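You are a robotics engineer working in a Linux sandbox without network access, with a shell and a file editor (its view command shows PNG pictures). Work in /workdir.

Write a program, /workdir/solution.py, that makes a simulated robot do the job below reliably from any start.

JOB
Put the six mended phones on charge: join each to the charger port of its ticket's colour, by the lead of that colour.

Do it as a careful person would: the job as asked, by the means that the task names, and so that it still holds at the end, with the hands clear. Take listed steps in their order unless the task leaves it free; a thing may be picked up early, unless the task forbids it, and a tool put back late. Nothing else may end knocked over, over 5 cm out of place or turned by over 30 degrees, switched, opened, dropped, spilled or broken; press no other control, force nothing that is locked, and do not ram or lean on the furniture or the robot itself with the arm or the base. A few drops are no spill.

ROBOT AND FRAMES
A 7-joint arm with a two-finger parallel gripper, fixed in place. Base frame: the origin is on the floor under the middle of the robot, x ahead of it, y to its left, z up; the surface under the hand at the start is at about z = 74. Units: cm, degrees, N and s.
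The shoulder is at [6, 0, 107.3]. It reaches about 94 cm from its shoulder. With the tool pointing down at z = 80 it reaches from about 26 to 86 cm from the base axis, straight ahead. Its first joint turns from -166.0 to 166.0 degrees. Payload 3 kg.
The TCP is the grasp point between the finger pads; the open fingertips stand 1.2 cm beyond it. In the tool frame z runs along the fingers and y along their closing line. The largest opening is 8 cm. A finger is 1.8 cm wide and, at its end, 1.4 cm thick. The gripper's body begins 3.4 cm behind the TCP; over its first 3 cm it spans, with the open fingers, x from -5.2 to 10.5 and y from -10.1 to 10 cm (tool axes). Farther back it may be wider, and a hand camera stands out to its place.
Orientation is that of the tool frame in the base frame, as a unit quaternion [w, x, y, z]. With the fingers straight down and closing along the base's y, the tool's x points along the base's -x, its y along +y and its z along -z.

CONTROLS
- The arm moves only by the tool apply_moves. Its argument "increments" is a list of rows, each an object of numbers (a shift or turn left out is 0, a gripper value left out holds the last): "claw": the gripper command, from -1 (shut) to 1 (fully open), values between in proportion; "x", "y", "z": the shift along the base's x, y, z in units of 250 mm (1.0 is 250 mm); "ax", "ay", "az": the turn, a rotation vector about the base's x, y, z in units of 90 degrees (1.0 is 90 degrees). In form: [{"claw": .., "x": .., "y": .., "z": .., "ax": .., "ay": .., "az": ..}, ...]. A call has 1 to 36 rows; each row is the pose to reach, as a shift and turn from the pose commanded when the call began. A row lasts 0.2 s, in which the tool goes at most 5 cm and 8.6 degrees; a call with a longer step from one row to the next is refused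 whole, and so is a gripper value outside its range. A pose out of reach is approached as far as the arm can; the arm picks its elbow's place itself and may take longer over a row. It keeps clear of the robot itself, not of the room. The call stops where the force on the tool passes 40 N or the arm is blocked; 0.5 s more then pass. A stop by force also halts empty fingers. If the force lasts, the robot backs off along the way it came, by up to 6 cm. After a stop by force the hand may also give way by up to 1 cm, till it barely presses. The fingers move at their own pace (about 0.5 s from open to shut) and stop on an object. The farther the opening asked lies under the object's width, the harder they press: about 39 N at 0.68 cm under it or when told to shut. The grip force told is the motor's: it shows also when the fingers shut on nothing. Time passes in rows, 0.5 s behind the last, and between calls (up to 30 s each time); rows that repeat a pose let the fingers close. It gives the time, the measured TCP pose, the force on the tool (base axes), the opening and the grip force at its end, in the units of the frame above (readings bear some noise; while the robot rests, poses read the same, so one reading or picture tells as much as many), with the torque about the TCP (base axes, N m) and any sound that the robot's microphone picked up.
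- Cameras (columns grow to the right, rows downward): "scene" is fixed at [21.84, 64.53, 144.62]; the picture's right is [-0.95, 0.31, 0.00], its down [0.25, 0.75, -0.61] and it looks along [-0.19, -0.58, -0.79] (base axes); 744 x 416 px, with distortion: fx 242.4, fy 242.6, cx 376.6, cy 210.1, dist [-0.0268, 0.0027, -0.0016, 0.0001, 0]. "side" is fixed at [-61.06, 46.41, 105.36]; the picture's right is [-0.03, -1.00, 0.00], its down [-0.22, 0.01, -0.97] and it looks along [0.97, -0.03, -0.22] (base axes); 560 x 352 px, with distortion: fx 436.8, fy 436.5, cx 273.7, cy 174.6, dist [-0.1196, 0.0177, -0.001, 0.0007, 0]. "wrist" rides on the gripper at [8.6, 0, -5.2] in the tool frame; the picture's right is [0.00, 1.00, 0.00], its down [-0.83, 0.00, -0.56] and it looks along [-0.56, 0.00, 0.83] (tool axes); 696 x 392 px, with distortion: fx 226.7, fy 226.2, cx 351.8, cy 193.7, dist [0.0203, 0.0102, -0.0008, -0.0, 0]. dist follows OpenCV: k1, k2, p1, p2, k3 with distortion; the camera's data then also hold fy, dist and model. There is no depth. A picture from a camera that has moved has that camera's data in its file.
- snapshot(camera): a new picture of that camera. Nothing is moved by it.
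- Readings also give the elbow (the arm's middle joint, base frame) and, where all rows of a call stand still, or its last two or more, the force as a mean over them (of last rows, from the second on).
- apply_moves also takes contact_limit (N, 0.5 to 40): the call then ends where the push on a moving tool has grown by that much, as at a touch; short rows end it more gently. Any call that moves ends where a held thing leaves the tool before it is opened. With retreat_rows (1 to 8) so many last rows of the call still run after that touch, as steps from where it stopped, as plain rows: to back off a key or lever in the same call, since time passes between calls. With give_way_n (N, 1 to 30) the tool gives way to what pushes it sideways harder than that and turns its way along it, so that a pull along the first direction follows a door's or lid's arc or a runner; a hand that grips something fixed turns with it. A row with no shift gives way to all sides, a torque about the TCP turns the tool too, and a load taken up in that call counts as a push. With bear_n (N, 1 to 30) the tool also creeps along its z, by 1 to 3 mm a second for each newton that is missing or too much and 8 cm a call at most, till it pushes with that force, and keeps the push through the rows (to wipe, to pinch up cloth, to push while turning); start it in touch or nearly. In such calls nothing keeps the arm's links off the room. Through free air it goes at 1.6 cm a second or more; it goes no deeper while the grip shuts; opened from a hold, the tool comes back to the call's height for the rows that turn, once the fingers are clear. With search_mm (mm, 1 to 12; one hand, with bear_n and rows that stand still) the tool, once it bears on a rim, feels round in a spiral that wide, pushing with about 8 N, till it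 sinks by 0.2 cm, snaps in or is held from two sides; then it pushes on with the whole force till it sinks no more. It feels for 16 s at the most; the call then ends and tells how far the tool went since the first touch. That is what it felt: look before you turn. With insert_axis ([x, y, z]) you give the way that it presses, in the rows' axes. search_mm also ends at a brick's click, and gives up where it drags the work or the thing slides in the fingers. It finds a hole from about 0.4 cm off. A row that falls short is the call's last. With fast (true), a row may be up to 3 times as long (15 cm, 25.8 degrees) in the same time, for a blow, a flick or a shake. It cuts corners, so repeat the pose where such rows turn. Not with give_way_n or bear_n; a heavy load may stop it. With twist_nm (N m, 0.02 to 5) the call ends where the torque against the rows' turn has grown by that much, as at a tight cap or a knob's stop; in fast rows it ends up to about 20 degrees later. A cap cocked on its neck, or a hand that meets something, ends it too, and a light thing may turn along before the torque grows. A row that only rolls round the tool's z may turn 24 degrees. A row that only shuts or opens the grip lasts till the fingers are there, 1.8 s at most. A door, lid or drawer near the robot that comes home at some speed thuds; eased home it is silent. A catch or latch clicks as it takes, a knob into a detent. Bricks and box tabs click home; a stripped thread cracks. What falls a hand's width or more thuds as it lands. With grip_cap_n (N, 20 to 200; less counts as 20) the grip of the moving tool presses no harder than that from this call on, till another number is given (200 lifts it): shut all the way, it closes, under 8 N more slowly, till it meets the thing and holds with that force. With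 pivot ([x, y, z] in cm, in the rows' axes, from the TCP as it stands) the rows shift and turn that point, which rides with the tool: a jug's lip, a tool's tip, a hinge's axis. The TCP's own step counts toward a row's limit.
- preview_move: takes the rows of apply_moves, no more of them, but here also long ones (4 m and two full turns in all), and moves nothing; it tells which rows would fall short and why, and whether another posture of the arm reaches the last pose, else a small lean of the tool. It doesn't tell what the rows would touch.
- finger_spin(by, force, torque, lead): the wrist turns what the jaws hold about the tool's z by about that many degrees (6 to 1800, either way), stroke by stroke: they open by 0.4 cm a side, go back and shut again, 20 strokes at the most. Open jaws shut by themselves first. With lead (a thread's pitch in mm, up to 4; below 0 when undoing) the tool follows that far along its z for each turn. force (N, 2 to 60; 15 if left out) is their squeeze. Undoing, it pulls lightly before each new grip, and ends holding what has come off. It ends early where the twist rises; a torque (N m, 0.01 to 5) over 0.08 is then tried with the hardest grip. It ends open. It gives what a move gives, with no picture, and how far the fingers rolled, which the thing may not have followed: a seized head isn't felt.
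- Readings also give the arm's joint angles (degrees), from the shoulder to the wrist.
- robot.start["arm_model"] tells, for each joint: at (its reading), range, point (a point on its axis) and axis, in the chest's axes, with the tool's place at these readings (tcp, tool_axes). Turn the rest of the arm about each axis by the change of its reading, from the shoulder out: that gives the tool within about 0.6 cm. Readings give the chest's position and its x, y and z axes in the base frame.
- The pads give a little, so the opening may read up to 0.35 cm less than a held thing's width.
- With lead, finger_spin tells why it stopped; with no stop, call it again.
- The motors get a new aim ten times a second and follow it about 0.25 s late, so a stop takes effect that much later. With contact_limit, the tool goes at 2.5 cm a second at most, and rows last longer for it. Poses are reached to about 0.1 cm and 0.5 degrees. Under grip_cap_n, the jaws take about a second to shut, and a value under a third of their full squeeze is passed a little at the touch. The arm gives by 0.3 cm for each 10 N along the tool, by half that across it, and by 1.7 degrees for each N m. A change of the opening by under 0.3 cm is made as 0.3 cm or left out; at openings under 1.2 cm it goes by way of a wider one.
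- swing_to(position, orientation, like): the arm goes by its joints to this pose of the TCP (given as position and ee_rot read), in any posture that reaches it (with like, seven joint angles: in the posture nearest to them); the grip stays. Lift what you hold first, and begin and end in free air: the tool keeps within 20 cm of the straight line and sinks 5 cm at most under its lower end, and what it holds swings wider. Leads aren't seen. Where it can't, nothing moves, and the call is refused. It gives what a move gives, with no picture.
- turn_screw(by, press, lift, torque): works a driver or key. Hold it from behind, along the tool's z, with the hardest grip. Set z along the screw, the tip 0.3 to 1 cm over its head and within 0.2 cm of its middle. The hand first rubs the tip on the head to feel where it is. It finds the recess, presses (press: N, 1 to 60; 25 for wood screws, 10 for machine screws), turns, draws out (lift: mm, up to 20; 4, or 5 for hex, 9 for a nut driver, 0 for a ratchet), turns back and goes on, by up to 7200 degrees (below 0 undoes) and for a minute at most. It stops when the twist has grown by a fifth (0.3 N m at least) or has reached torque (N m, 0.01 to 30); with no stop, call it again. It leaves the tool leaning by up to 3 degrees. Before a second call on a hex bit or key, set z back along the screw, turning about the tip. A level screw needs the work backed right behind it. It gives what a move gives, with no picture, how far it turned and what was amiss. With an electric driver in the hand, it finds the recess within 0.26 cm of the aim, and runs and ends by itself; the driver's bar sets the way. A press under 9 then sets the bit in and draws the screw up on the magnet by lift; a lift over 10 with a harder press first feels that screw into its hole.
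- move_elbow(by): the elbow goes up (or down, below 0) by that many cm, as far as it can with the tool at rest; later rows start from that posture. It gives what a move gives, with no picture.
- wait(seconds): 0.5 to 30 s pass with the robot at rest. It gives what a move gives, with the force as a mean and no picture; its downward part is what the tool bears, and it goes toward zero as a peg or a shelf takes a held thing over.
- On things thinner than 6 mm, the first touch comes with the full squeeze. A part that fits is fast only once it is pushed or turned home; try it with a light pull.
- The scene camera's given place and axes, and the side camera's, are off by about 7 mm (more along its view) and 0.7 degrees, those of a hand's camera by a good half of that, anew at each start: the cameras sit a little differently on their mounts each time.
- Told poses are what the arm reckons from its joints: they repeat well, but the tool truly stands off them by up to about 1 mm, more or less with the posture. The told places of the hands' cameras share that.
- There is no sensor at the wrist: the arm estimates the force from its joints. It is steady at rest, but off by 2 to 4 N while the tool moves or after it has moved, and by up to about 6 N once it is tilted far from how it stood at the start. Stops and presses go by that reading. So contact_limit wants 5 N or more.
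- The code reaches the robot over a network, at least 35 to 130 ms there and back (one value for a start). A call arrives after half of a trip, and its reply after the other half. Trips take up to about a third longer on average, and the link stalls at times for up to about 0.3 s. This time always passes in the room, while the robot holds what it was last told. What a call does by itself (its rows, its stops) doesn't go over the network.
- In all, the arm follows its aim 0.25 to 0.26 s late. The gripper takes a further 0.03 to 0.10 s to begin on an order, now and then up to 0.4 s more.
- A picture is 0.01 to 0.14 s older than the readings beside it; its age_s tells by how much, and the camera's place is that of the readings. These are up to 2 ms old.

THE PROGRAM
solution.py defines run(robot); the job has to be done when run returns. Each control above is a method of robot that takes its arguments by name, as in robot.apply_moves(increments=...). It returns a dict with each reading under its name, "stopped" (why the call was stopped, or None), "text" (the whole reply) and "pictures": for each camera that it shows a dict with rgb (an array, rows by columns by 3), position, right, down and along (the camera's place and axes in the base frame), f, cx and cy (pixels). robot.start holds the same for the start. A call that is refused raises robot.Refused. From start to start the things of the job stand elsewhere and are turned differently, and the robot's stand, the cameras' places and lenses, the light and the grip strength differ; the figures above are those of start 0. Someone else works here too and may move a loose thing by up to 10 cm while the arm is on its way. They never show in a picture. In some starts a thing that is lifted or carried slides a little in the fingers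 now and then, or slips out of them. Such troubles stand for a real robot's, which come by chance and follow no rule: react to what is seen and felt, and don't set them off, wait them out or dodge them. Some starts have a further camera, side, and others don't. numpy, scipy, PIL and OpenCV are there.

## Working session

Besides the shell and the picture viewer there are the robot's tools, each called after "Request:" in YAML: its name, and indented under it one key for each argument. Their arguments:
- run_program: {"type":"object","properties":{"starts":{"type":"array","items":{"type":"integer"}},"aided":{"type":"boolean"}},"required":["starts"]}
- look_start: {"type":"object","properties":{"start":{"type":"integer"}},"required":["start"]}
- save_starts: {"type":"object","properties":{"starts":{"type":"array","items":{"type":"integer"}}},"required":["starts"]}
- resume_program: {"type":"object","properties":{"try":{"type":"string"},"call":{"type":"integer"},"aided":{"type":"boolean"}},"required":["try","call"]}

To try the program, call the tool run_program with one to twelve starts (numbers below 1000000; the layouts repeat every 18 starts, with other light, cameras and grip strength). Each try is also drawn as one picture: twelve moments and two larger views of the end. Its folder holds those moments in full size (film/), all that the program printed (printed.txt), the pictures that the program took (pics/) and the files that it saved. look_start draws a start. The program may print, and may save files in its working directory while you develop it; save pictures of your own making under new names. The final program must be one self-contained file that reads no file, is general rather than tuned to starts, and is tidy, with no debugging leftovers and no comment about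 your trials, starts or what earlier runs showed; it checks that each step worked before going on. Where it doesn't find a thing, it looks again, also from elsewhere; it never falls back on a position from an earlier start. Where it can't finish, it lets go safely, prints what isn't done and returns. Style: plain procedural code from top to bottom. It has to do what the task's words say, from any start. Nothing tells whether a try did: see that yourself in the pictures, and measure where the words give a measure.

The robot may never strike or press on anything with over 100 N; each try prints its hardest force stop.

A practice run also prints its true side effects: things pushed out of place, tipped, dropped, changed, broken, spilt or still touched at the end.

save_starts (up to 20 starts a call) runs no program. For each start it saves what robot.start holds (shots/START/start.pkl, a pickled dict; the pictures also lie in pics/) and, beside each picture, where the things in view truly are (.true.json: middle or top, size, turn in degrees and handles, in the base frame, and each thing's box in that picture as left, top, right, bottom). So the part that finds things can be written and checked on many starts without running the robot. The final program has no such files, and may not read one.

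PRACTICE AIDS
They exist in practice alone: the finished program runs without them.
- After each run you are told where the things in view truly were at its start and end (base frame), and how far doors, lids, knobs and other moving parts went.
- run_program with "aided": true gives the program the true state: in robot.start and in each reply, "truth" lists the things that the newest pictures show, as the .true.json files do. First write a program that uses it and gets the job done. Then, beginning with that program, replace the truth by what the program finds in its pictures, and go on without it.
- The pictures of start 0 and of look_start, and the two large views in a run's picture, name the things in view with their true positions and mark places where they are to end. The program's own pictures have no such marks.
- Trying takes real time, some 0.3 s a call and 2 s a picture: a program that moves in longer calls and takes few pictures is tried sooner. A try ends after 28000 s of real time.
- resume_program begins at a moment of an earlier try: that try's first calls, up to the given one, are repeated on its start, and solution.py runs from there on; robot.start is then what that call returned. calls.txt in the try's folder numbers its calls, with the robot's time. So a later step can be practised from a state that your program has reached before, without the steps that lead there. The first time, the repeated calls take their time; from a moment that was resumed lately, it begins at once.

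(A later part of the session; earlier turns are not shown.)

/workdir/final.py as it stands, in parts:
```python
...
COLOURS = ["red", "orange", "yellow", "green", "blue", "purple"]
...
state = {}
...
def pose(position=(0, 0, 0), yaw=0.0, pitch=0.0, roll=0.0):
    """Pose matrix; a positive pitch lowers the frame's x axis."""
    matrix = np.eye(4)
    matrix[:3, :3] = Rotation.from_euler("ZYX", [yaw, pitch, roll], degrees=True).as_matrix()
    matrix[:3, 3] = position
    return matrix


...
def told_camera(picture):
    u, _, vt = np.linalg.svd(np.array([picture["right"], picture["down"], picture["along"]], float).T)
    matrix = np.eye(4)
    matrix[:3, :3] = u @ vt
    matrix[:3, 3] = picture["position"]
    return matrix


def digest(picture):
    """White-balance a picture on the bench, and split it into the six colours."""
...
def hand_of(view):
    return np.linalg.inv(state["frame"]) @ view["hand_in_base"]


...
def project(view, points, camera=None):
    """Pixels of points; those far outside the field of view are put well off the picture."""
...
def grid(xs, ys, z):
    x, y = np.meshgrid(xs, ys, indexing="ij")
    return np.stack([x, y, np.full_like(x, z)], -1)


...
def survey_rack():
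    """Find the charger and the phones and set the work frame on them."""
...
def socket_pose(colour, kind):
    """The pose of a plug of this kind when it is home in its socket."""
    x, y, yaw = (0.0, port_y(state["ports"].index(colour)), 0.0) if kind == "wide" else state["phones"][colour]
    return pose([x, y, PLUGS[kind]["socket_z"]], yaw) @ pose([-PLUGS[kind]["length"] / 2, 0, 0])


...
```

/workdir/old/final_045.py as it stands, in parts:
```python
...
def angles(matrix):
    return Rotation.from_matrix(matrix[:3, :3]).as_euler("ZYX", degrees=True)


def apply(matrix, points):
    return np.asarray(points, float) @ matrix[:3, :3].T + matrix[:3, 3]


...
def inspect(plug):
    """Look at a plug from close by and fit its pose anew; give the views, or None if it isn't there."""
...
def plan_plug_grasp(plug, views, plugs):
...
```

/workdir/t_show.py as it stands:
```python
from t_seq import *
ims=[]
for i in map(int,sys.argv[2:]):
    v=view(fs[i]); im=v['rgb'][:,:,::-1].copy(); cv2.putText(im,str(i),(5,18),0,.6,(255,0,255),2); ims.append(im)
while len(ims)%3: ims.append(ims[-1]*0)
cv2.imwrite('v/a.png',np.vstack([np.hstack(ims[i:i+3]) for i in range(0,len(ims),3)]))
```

```bash
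cd /workdir && cp old/final_045.py solution.py && ls runs | tail -3 && cat runs/046_start4205/log.txt | cut -c1-420; ls runs/046_start4205 | head -80
```

```text
045_start4180
045_start4205
046_start4205
  socket [ 0.06 -0.09 -0.  ] [0.75]
  SEAT slim blue plug -0.06 [-0.  0. -0.] [0.92] [w7]
  socket [ 0.04 -0.09 -0.01] [0.75]
  SEAT slim orange plug -0.1 [-1.  0.  0.] [0.92] [w8]
  socket [ 0.02 -0.04 -0.01] [0.75]
  SEAT slim purple plug -0.04 [ 1. -0.  0.] [0.92] [w9]
  socket [ 0.09 -0.1  -0.03] [0.79]
  SEAT wide purple plug 0.08 [ 4. -1.  0.] [0.93] [w10]
  socket [ 0.04 -0.06 -0.02] [0.82]
  SEAT wide blue plug 0.04 [ 2. -0.  0.] [0.84] [w11]
  socket [ 0.03 -0.05 -0.02] [0.8]
  SEAT wide green plug 0.16 [ 4. -0.  0.] [0.91]
  sleeve 0.45
  push False [ 2.7 -0.6  1.1] [ 0.24  0.01 -0.03] 0.04:-0.02:[8,1,-2] 0.19:-0.01:[13,1,-4] 0.34:-0.02:[15,2,-3] 0.49:-0.03:[19,2,-4] 0.64:-0.12:[22,2,-5] 0.79:-0.22:[25,3,-5] 0.94:-0.23:[28,2,-6] 1.09:-0.24:[35,4,-8] [w12]
  socket [ 0.03 -0.03 -0.02] [0.75]
  SEAT wide yellow plug 0.05 [ 0. -0.  0.] [0.8] [w13]
  socket [ 0.04 -0.06 -0.01] [0.78]
  SEAT wide orange plug 0.16 [-1. -0.  0.] [0.93]
  sleeve 0.45
  push False [-1.6 -0.6  1.7] [ 0.25  0.01 -0.03] 0.04:0.08:[7,1,-1] 0.19:0.07:[10,1,-2] 0.34:0.06:[14,1,-2] 0.49:0.05:[16,2,-3] 0.64:-0.1:[17,3,-2] 0.79:-0.22:[21,4,-3] 0.94:-0.23:[25,5,-4] 1.09:-0.24:[32,6,-7] 1.24:-0.25:[35,7,-8] [w14]
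  socket [ 0.04 -0.04 -0.02] [0.72]
  SEAT wide red plug 0.03 [ 0. -0.  0.] [0.8] [w15]
  socket [ 0.04 -0.04 -0.  ] [0.75]
  SEAT slim green plug -0.06 [ 1. -0.  0.] [0.89] [w16]
  socket [0.11 0.02 0.01] [0.75]
  SEAT slim red plug -0.04 [ 1. -0.  0.] [0.92] [w17]
  socket [ 0.06 -0.   -0.  ] [0.75]
  SEAT slim yellow plug 0.28 [ 0. -0. -0.] [0.08]
  SEAT slim yellow plug 0.14 [25. -0. -0.] [0.9]
  sleeve 0.45
  push False [-4.2 -1.5  0.3] [ 0.41  0.08 -0.3 ] 0.06:0.17:[5,1,0] 0.21:0.11:[6,0,-1] 0.36:-0.15:[5,0,-1] 0.51:-0.16:[8,0,-2] 0.66:-0.17:[12,0,-3] 0.81:-0.33:[14,2,-2] 0.96:-0.4:[15,4,-1] 1.11:-0.41:[20,5,-2] 1.26:-0.41:[24,6,-2] [w18] [w19] [w20] [w21] [w22] [w23]
  socket [ 0.05 -0.07 -0.01] [0.75]
  SEAT slim blue plug -0.06 [-1. -0.  0.] [0.92] [w24]
  socket [ 0.04 -0.07 -0.01] [0.75]
  SEAT slim orange plug -0.1 [-1.  0. -0.] [0.92] [w25]
  socket [ 0.03 -0.03 -0.  ] [0.75]
  SEAT slim purple plug -0.04 [ 0. -0. -0.] [0.92] [w26]
  socket [ 0.06 -0.05 -0.01] [0.75]
  SEAT wide purple plug 0.1 [ 4. -0.  0.] [0.93] [w27]
  socket [ 0.05 -0.03  0.  ] [0.8]
  SEAT wide blue plug 0.05 [ 1. -0.  0.] [0.86] [w28]
  socket [ 0.05 -0.03  0.01] [0.8]
  SEAT wide green plug 0.04 [-0. -0.  0.] [0.8] [w29]
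  socket [ 0.06 -0.06 -0.01] [0.73]
  SEAT wide yellow plug 0.02 [ 0. -0.  0.] [0.8] [w30]
  socket [ 0.07 -0.04 -0.01] [0.74]
  SEAT wide orange plug 0.03 [ 1. -0.  0.] [0.8] [w31]
  socket [ 0.05 -0.04 -0.01] [0.8]
  SEAT wide red plug 0.03 [ 0. -0.  0.] [0.8] [w32]
  socket [ 0.01 -0.03 -0.01] [0.75]
  SEAT slim green plug -0.07 [ 1. -0.  0.] [0.92] [w33]
  socket [ 0.06 -0.02 -0.  ] [0.75]
  SEAT slim red plug -0.08 [ 1. -0.  0.] [0.92] [w34]
  socket [ 0.05 -0.06 -0.  ] [0.75]
  SEAT slim yellow plug -0.05 [ 4. -0.  0.] [0.92]
calls.txt
film
film.png
joints.txt
log.txt
pics
printed.txt
s005.png
s022.png
solution.py
w001.pkl
w001.png
w002.pkl
w002.png
w003.pkl
w003.png
w004.pkl
w004.png
w005.pkl
w005.png
w006.pkl
w006.png
w007.pkl
w007.png
w008.pkl
w008.png
w009.pkl
w009.png
w010.pkl
w010.png
w011.pkl
w011.png
w012.pkl
w012.png
w013.pkl
w013.png
w014.pkl
w014.png
w015.pkl
w015.png
w016.pkl
w016.png
w017.pkl
w017.png
w018.pkl
w018.png
w019.pkl
w019.png
w020.pkl
w020.png
w021.pkl
w021.png
w022.pkl
w022.png
w023.pkl
w023.png
w024.pkl
w024.png
w025.pkl
w025.png
w026.pkl
w026.png
w027.pkl
w027.png
w028.pkl
w028.png
w029.pkl
w029.png
w030.pkl
w030.png
w031.pkl
w031.png
w032.pkl
w032.png
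w033.pkl
w033.png
w034.pkl
w034.png
```

```bash
cd /workdir && cat > t_mos.py <<'E'
import glob,cv2,json,sys,numpy as np,pickle
import final as F
def pics(run): return sorted(glob.glob(f'{run}/pics/*wrist.png'),key=lambda f:int(f.split('/')[-1].split('_')[0]))
def load(f):
    p=json.load(open(f[:-3]+'json')); p['rgb']=cv2.imread(f)[:,:,::-1].copy(); return p
def view(f):
    p=load(f); v=F.digest(p); v['rgb']=p['rgb']; v['hand_in_base']=F.told_camera(p)@np.linalg.inv(F.state['told_mount']); return v
mount=pickle.load(open('runs/037_start444/w010.pkl','rb'))['state']['told_mount']
F.needed_lean=lambda *a:3
F.move=F.travel=lambda *a,**k:True; F.reachable=lambda o,off=np.eye(4):o; F.hand=lambda:F.pose([30,30,20])
ims=[]
for run in sorted(sum((glob.glob('runs/'+a) for a in sys.argv[1:]),[])):
    fs=pics(run); it=iter(fs[1:]); F.state.update(frame=F.pose([0,0,74.]),told_mount=mount,mount=mount,home=set())
    F.look=lambda:view(next(it)); F.survey_rack()
    d={F.COLOURS[c][0]:round(float((F.socket_pose(c,'slim')-F.socket_pose(c,'wide'))[1,3]),1) for c in range(6)}
    print(run[9:],int(run.split('start')[1])%18,d)
    V=[view(f) for f in fs[-17:-12]]; V.sort(key=lambda v:F.hand_of(v)[1,3])
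    xs,ys=np.arange(-26,4,0.125),np.arange(-40,40,0.125); im=np.zeros((len(xs),len(ys),3),np.uint8)
    for v in V:
        y=F.hand_of(v)[1,3]-6; px=F.project(v,F.grid(xs,ys,1.0)).astype(np.float32); m=(ys>y-10)
        im[:,m]=cv2.remap(v['rgb'],px[...,0],px[...,1],cv2.INTER_LINEAR)[:,m,::-1]
    cv2.putText(im,run[9:],(5,18),0,.6,(255,0,255),2); ims.append(im)
while len(ims)%3: ims.append(ims[-1]*0)
cv2.imwrite('v/a.png',np.vstack([np.hstack(ims[i:i+3]) for i in range(0,len(ims),3)]))
E
python t_mos.py '042_*' '045_*'
```

```text
start3007 1 {'r': 15.7, 'o': -28.4, 'y': 30.5, 'g': 16.4, 'b': -27.6, 'p': -7.3}
start3028 4 {'r': 15.9, 'o': -28.3, 'y': 30.6, 'g': 16.5, 'b': -27.6, 'p': -7.3}
start3049 7 {'r': 15.9, 'o': -28.3, 'y': 30.7, 'g': 16.5, 'b': -27.5, 'p': -7.3}
start3070 10 {'r': 15.8, 'o': -28.3, 'y': 30.6, 'g': 16.5, 'b': -27.5, 'p': -7.2}
start3091 13 {'r': 15.9, 'o': -28.3, 'y': 30.6, 'g': 16.6, 'b': -27.5, 'p': -7.2}
start3112 16 {'r': 15.9, 'o': -28.2, 'y': 30.7, 'g': 16.5, 'b': -27.5, 'p': -7.2}
start3134 2 {'r': 15.8, 'o': -28.3, 'y': 30.7, 'g': 16.5, 'b': -27.6, 'p': -7.3}
start3155 5 {'r': 15.8, 'o': -28.2, 'y': 30.7, 'g': 16.6, 'b': -27.6, 'p': -7.2}
start3176 8 {'r': 15.8, 'o': -28.3, 'y': 30.6, 'g': 16.5, 'b': -27.5, 'p': -7.3}
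start3197 11 {'r': 15.8, 'o': -28.3, 'y': 30.7, 'g': 16.5, 'b': -27.5, 'p': -7.3}
start3218 14 {'r': 15.8, 'o': -28.3, 'y': 30.6, 'g': 16.5, 'b': -27.6, 'p': -7.3}
start3239 17 {'r': 15.8, 'o': -28.2, 'y': 30.6, 'g': 16.6, 'b': -27.5, 'p': -7.3}
start4012 16 {'r': 15.8, 'o': -28.3, 'y': 30.7, 'g': 16.6, 'b': -27.5, 'p': -7.2}
start4016 2 {'r': 15.9, 'o': -28.2, 'y': 30.7, 'g': 16.6, 'b': -27.5, 'p': -7.2}
start4032 0 {'r': 15.9, 'o': -28.3, 'y': 30.6, 'g': 16.6, 'b': -27.5, 'p': -7.2}
start4053 3 {'r': 15.8, 'o': -28.2, 'y': 30.6, 'g': 16.6, 'b': -27.5, 'p': -7.2}
start4074 6 {'r': 15.9, 'o': -28.2, 'y': 30.7, 'g': 16.5, 'b': -27.5, 'p': -7.2}
start4095 9 {'r': 15.9, 'o': -28.3, 'y': 30.6, 'g': 16.6, 'b': -27.5, 'p': -7.2}
start4116 12 {'r': 15.8, 'o': -28.2, 'y': 30.7, 'g': 16.5, 'b': -27.6, 'p': -7.2}
start4137 15 {'r': 15.8, 'o': -28.3, 'y': 30.6, 'g': 16.5, 'b': -27.5, 'p': -7.2}
start4147 7 {'r': 15.9, 'o': -28.3, 'y': 30.6, 'g': 16.6, 'b': -27.6, 'p': -7.3}
start4166 8 {'r': 15.9, 'o': -28.2, 'y': 30.7, 'g': 16.6, 'b': -27.5, 'p': -7.2}
start4180 4 {'r': 15.9, 'o': -28.3, 'y': 30.7, 'g': 16.6, 'b': -27.5, 'p': -7.2}
start4205 11 {'r': 15.8, 'o': -28.2, 'y': 30.6, 'g': 16.5, 'b': -27.5, 'p': -7.3}
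```

View /workdir/v/a.png

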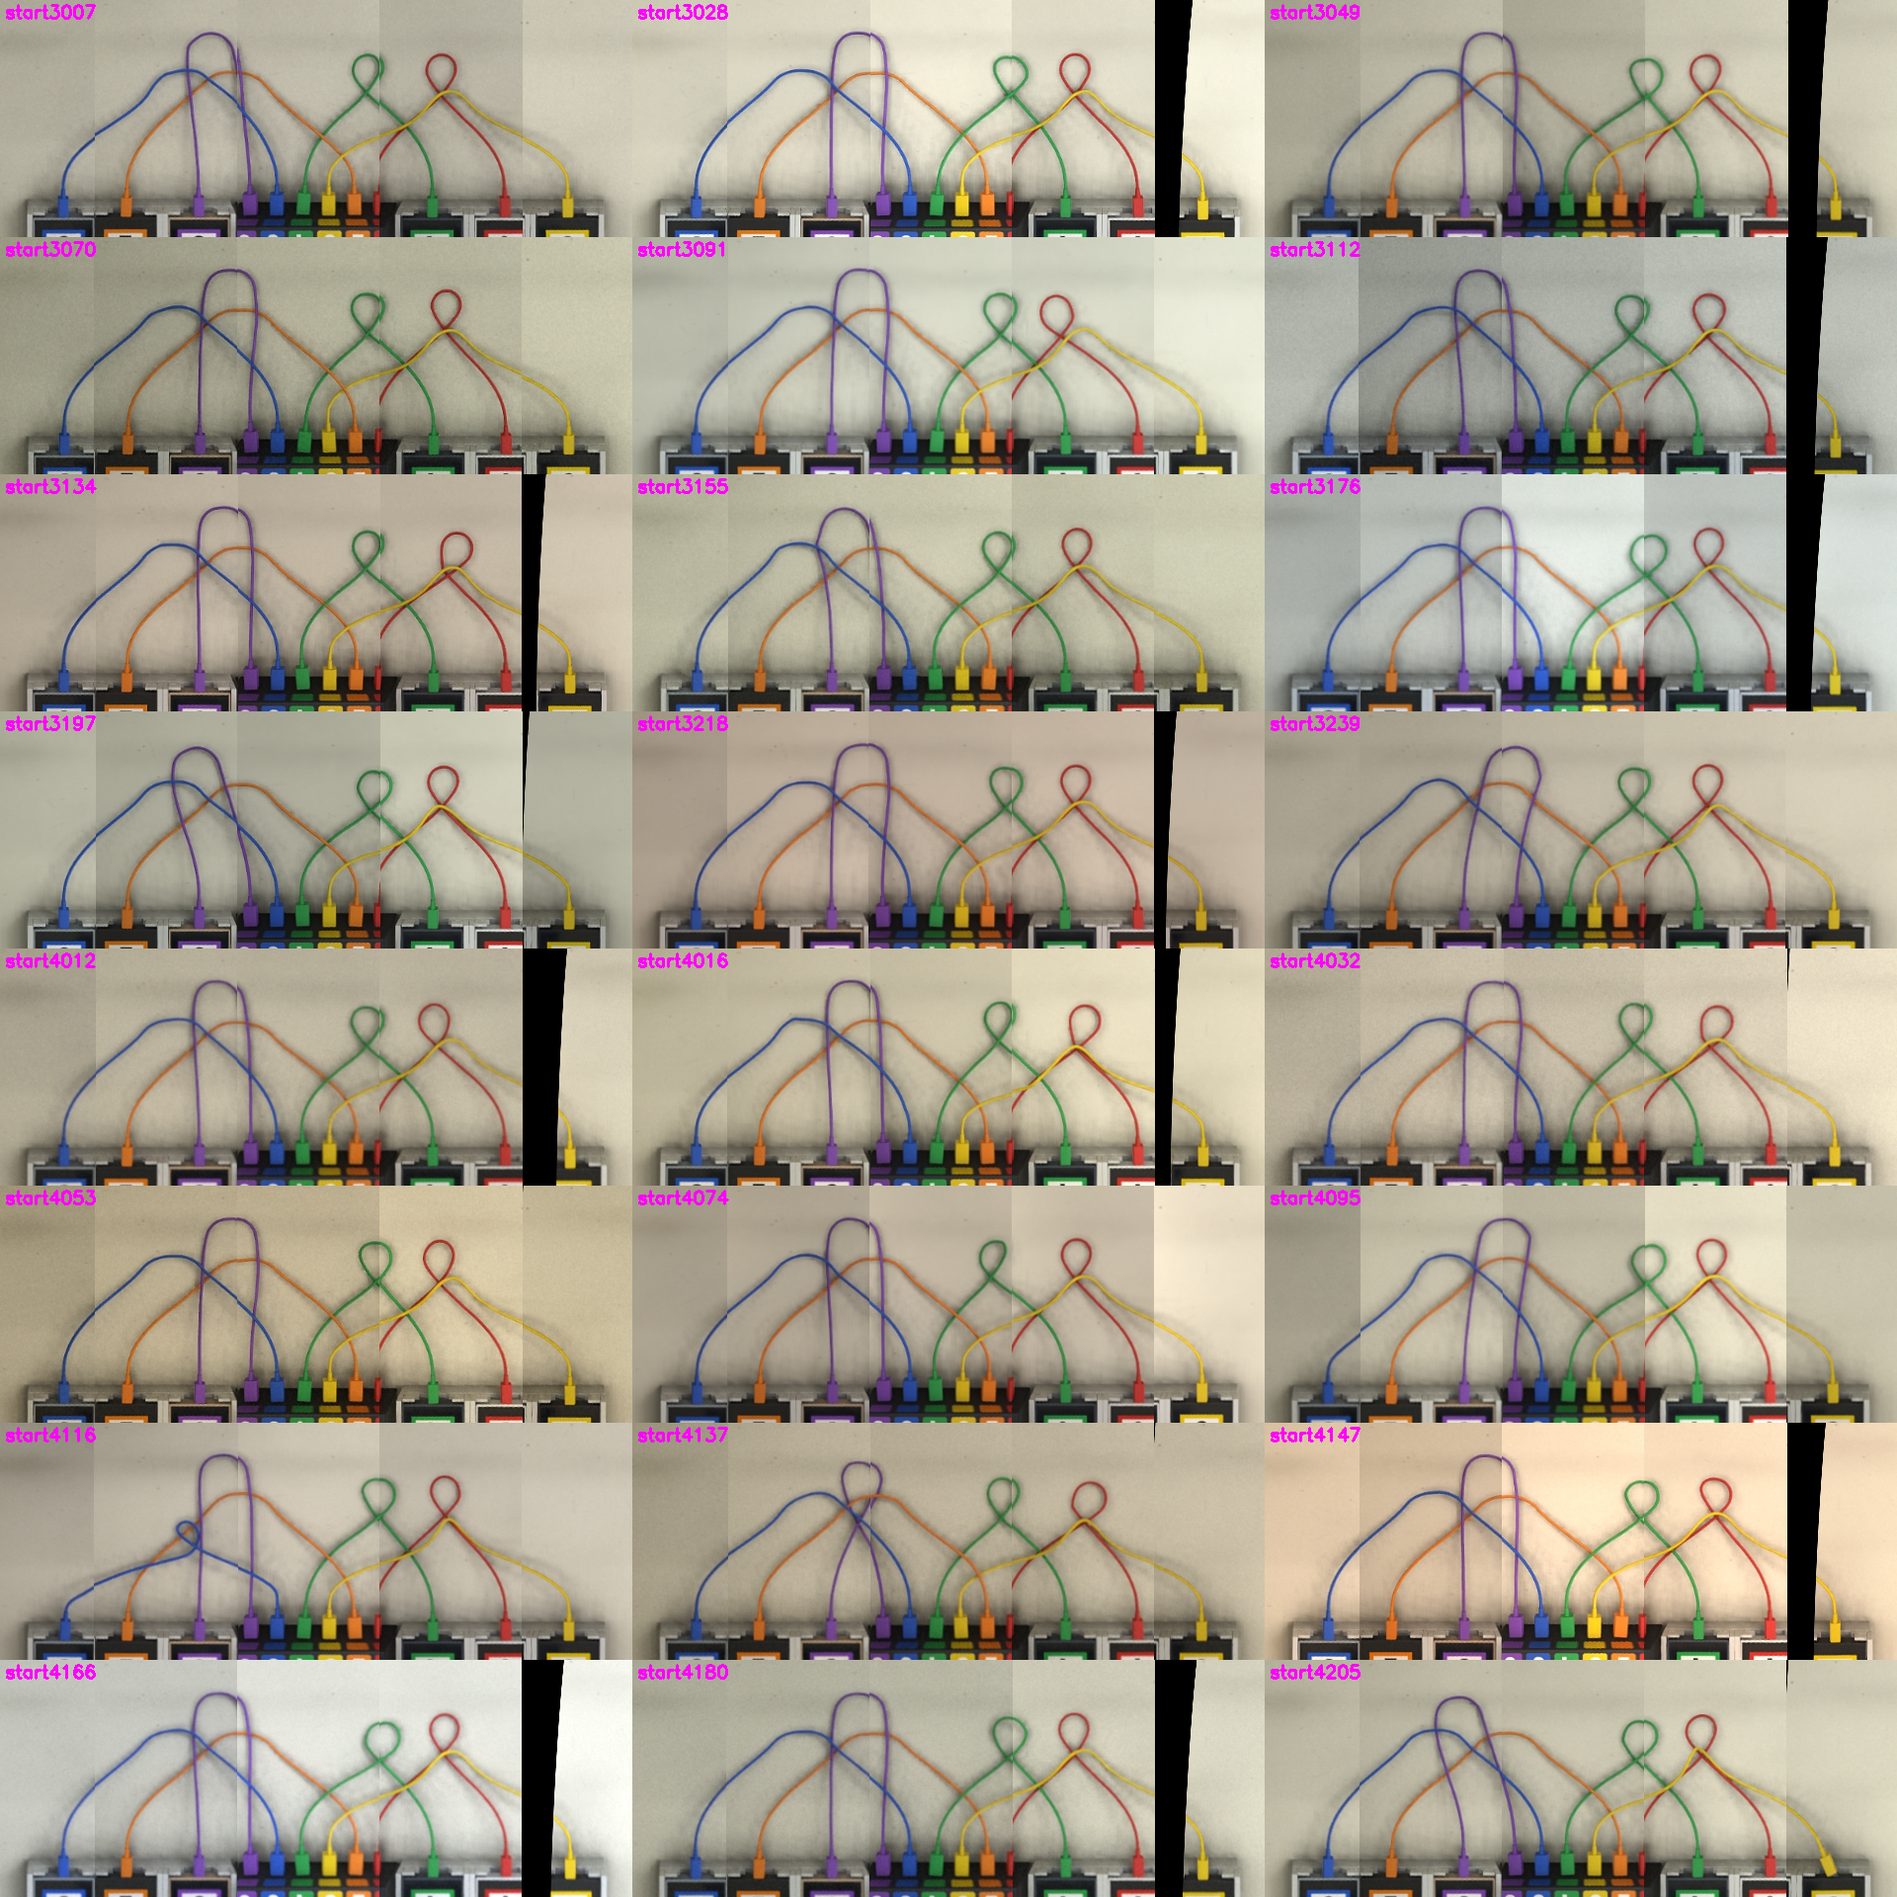

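```bash
cd /workdir && cat > t_y.py <<'E'
import glob,cv2,json,sys,numpy as np,pickle
import final as F
def pics(run): return sorted(glob.glob(f'{run}/pics/*wrist.png'),key=lambda f:int(f.split('/')[-1].split('_')[0]))
def load(f):
    p=json.load(open(f[:-3]+'json')); p['rgb']=cv2.imread(f)[:,:,::-1].copy(); return p
def view(f):
    p=load(f); v=F.digest(p); v['rgb']=p['rgb']; v['hand_in_base']=F.told_camera(p)@np.linalg.inv(F.state['told_mount']); return v
mount=pickle.load(open('runs/037_start444/w010.pkl','rb'))['state']['told_mount']
F.needed_lean=lambda *a:3
F.move=F.travel=lambda *a,**k:True; F.reachable=lambda o,off=np.eye(4):o; F.hand=lambda:F.pose([30,30,20])
ims=[]
for run in sorted(sum((glob.glob('runs/'+a) for a in sys.argv[1:]),[])):
    fs=pics(run); it=iter(fs[1:]); F.state.update(frame=F.pose([0,0,74.]),told_mount=mount,mount=mount,home=set())
    F.look=lambda:view(next(it)); F.survey_rack(); fr=F.state['frame']
    calls=[l.split() for l in open(run+'/calls.txt')]
    snaps=[int(c[0]) for c in calls if c[-1]=='snapshot']
    order=[]
    for i,(f,n) in enumerate(zip(fs[1:],snaps)):
        h=np.linalg.inv(fr)@F.told_camera(json.load(open(f[:-3]+'json')))@np.linalg.inv(mount)
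        if h[2,3]<5.5 and abs(h[0,3]+5.4)<0.6:
            if abs(h[1,3]-1.55)<0.5: order.append('W'); last=(f,n,i)
            if abs(h[1,3]-32.2)<0.5: order.append('S'); last=(f,n,i)
    f,n,i=last
    im=cv2.imread(f); cv2.putText(im,run[9:]+' '+''.join(order),(5,18),0,.6,(255,0,255),2); ims.append(im)
    print(run[9:],order,i+1,n,[f'{float(b[1])-float(a[1]):.1f}' for a,b in zip(calls[n-8:n-2],calls[n-7:n-1]) if b[-1]=='apply_moves'])
while len(ims)%3: ims.append(ims[-1]*0)
cv2.imwrite('v/a.png',np.vstack([np.hstack(ims[i:i+3]) for i in range(0,len(ims),3)]))
E
python t_y.py '045_*'
```

```text
start4012 ['S', 'W'] 171 1240 ['1.6', '2.0', '1.6', '1.4', '1.8', '19.3']
start4016 ['S', 'W'] 161 1073 ['1.6', '1.7', '1.6', '1.4', '1.7', '21.9']
start4032 ['S', 'W'] 130 882 ['1.4', '2.0', '1.6', '1.4', '1.8', '19.7']
start4053 ['S', 'W'] 138 923 ['1.4', '2.0', '1.6', '1.4', '1.8', '20.1']
start4074 ['S', 'W'] 153 1050 ['1.3', '1.8', '1.5', '1.3', '1.8', '19.6']
start4095 ['S', 'W'] 120 789 ['1.4', '1.8', '1.6', '1.5', '1.8', '19.4']
start4116 ['S', 'W'] 102 667 ['1.3', '1.8', '1.6', '1.4', '1.7', '20.3']
start4137 ['S'] 115 736 ['1.6', '1.8', '1.5', '1.4', '1.8', '6.3']
start4147 ['S', 'W'] 151 1108 ['1.6', '1.9', '1.8', '1.4', '1.8', '19.7']
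start4166 ['S', 'W'] 141 1010 ['1.8', '2.2', '1.7', '1.6', '1.8', '19.7']
start4180 ['S', 'W'] 100 695 ['1.8', '1.8', '1.7', '1.4', '1.8', '19.8']
start4205 ['S', 'W'] 162 1076 ['1.6', '1.4', '2.4', '1.4', '1.8', '18.7']
```

View /workdir/v/a.png

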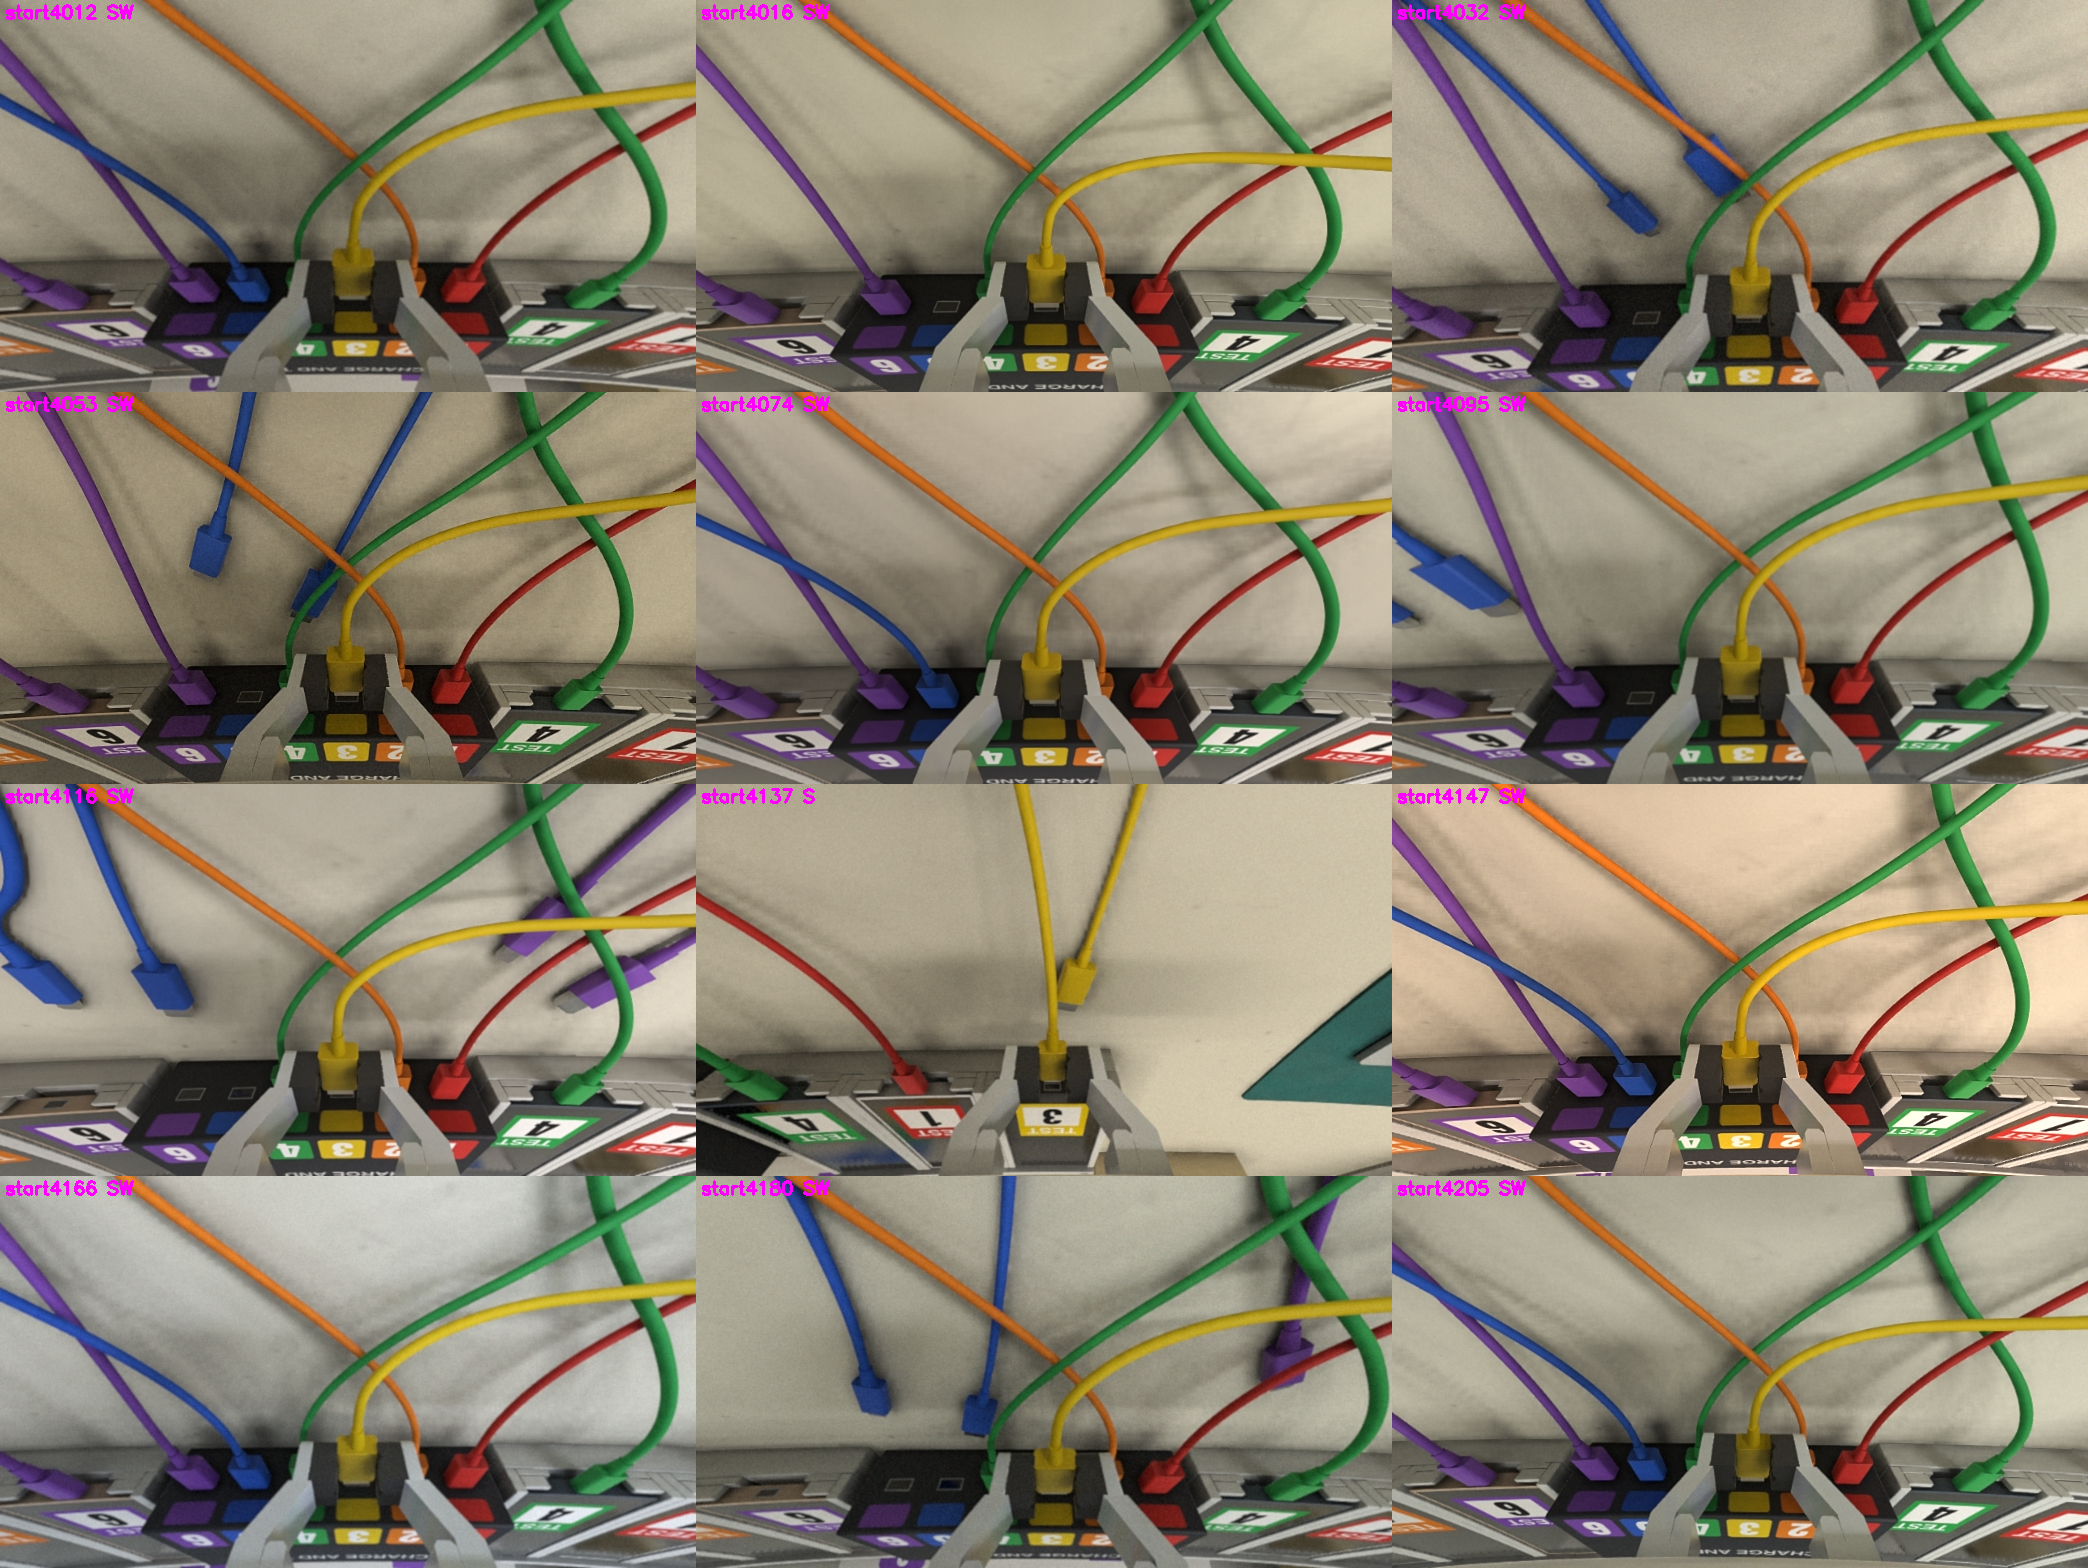

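```bash
cd /workdir && sed -n 1058,1078p runs/045_start4205/calls.txt; cat > solution.py <<'E'
def run(robot):
    print(robot.start["text"][:900])
    robot.snapshot(camera="wrist")
E
python t_show.py 045_start4205 153 154 155 156 160 161
```

```text
1058 1357.9 s apply_moves
1059 1360.3 s apply_moves
1060 1360.4 s snapshot
1061 1363.5 s apply_moves
1062 1363.6 s snapshot
1063 1364.6 s preview_move
1064 1364.7 s preview_move
1065 1364.8 s preview_move
1066 1364.9 s preview_move
1067 1365.0 s preview_move
1068 1366.6 s apply_moves
1069 1368.5 s apply_moves
1070 1370.1 s apply_moves
1071 1371.5 s apply_moves
1072 1373.9 s apply_moves
1073 1375.3 s apply_moves
1074 1377.1 s apply_moves
1075 1395.8 s apply_moves
1076 1395.8 s snapshot
1077 1396.1 s preview_move
1078 1397.6 s apply_moves
```

View /workdir/v/a.png

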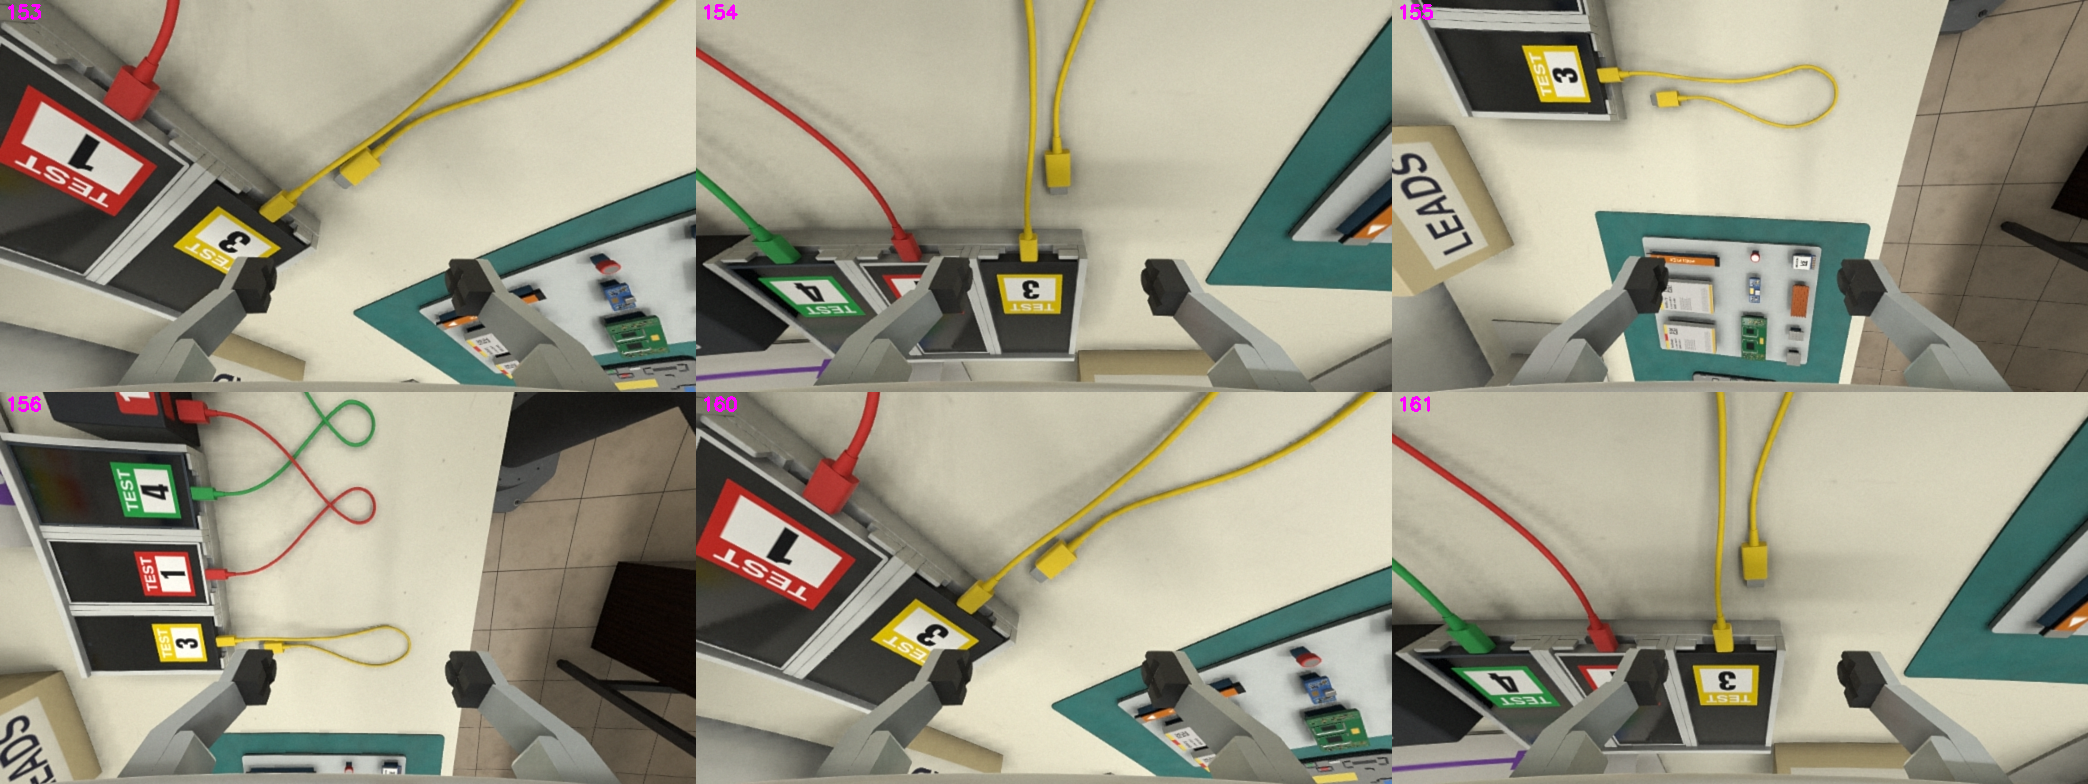

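Request:
resume_program:
  try: "045_start4205"
  call: 1074

```text
start 4205: the program ran to its end; ended at 1377 s after 1 calls; force stops 0; side effects: ch lead yellow a is still touched; picture: runs/047_start4205/film.png
truly, at the start (base frame, cm): yellow lead middle [30.6, 44.0, 74.2]; wide yellow plug middle [32.9, 55.1, 74.4], turned -6.0 degrees; slim yellow plug middle [38.1, 54.5, 74.3], turned -6.0 degrees; red lead middle [6.3, 50.7, 74.0]; wide red plug middle [12.9, 61.2, 74.4], turned -44.0 degrees; slim red plug middle [16.6, 57.5, 74.3], turned -44.0 degrees; green lead middle [41.1, 24.4, 74.2]; wide green plug middle [45.8, 35.9, 74.4], turned -34.0 degrees; slim green plug middle [50.1, 32.9, 74.3], turned -34.0 degrees; purple lead middle [14.0, 57.4, 74.3]; wide purple plug middle [23.0, 66.6, 74.4], turned -68.0 degrees; slim purple plug middle [24.9, 61.7, 74.3], turned -68.0 degrees; orange lead middle [53.7, 21.1, 74.2]; wide orange plug middle [61.4, 30.8, 74.4], turned -51.0 degrees; slim orange plug middle [64.7, 26.8, 74.3], turned -51.0 degrees; blue lead middle [32.1, 35.9, 74.2]
truly, at the end (base frame, cm): yellow lead middle [9.7, 70.1, 75.2]; wide yellow plug middle [15.3, 77.9, 77.4], turned -40.0 degrees; slim yellow plug middle [20.2, 78.9, 76.4], turned -23.0 degrees; red lead middle [24.3, 60.7, 75.2]; wide red plug middle [37.1, 62.3, 76.4], turned -45.0 degrees; slim red plug middle [25.9, 73.5, 76.6], turned -44.0 degrees; green lead middle [30.4, 54.8, 75.0]; wide green plug middle [43.6, 55.7, 76.4], turned -48.0 degrees; slim green plug middle [32.0, 67.4, 76.6], turned -44.0 degrees; purple lead middle [44.0, 38.8, 75.1]; wide purple plug middle [48.1, 51.2, 76.4], turned -41.0 degrees; slim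 purple plug middle [53.3, 46.2, 76.6], turned -45.0 degrees; orange lead middle [42.5, 43.1, 75.2]; wide orange plug middle [39.3, 60.0, 76.4], turned -42.0 degrees; slim orange plug middle [59.3, 40.1, 76.6], turned -46.0 degrees; blue lead middle [48.6, 36.7, 75.5]
time_s: 1377.1
position: [14.81, 77.4, 78.37]
ee_rot: [0.026, -0.412, 0.911, 0.011]
contact_force: [0.2, -0.4, 0.4]
torque: [0.02, -0.16, -0.23]
grip_width: 1.5
grasp_force: 39.5
joint angles: [89.3, 64.0, -8.8, 61.4, 7.5, 52.5, 32.3]
elbow: [7.7, 32.02, 113.8]
joints allow a turn about the tool's z of: [100.0, -260.0]
chest position: [0.01, 0.0, 107.28]
chest axes: [[1.0, 0.0, 0.0], [0.0, 1.0, 0.0], [0.0, 0.0, 1.0]]
```

```bash
cd /workdir && cp old/final_045.py solution.py; cat > t_g.py <<'E'
from t_seq import *
F.state.update(tries={},misses=[],mistaken=[[] for _ in range(6)],on_top=[],goes=[0]*6,edge=-32.4)
F.state['home']={(c,k) for c in range(6) for k in F.PLUGS}-{(2,'wide')}
F.in_reach=lambda m:True
for i in map(int,sys.argv[2:]):
    V=[view(fs[i]),view(fs[i+1])]; F.look_twice=lambda level:V
    h=F.hand_of(V[1]); plug=dict(colour=2,kind='wide',pose=F.pose([*(h@F.pose([-1.5,0,0]))[:2,3],0.4],F.angles(h)[0]))
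    F.inspect(plug); print(i,plug['pose'][:3,3].round(2),F.angles(plug['pose']).round())
    plan=F.plan_plug_grasp(plug,V,[]); print({k:np.round(v,2) for k,v in plan.items() if k!='level'})
    F.state['misses'].append(F.apply(plan['level'],[plan['entry'],0,0]))
E
python t_g.py 045_start4205 153 160; ls runs/047_start4205/pics | tail -3
```

```text
153 [-6.22 34.29  0.34] [ 3. -2. -5.]
{'cost': np.float64(3.88), 'hold': np.float64(-0.2), 'opening': np.float64(2.17), 'entry': np.float64(2.75), 'gap': np.float64(0.0), 'side': np.float64(0.0), 'squeeze': np.int64(200), 'draw_back': np.float64(-0.0), 'leans': array([  5.26,  12.  ,  20.  ,   3.  , -10.  ])}
160 [-6.05 34.2   0.43] [4. 1. 1.]
{'cost': np.float64(4.43), 'hold': np.float64(-0.2), 'opening': np.float64(2.12), 'entry': np.float64(3.5), 'gap': np.float64(0.0), 'side': np.float64(0.0), 'squeeze': np.int64(200), 'draw_back': np.float64(-0.0), 'leans': array([  3.,  12.,  20.,   3., -10.])}
1135_wrist.json
1135_wrist.png
```

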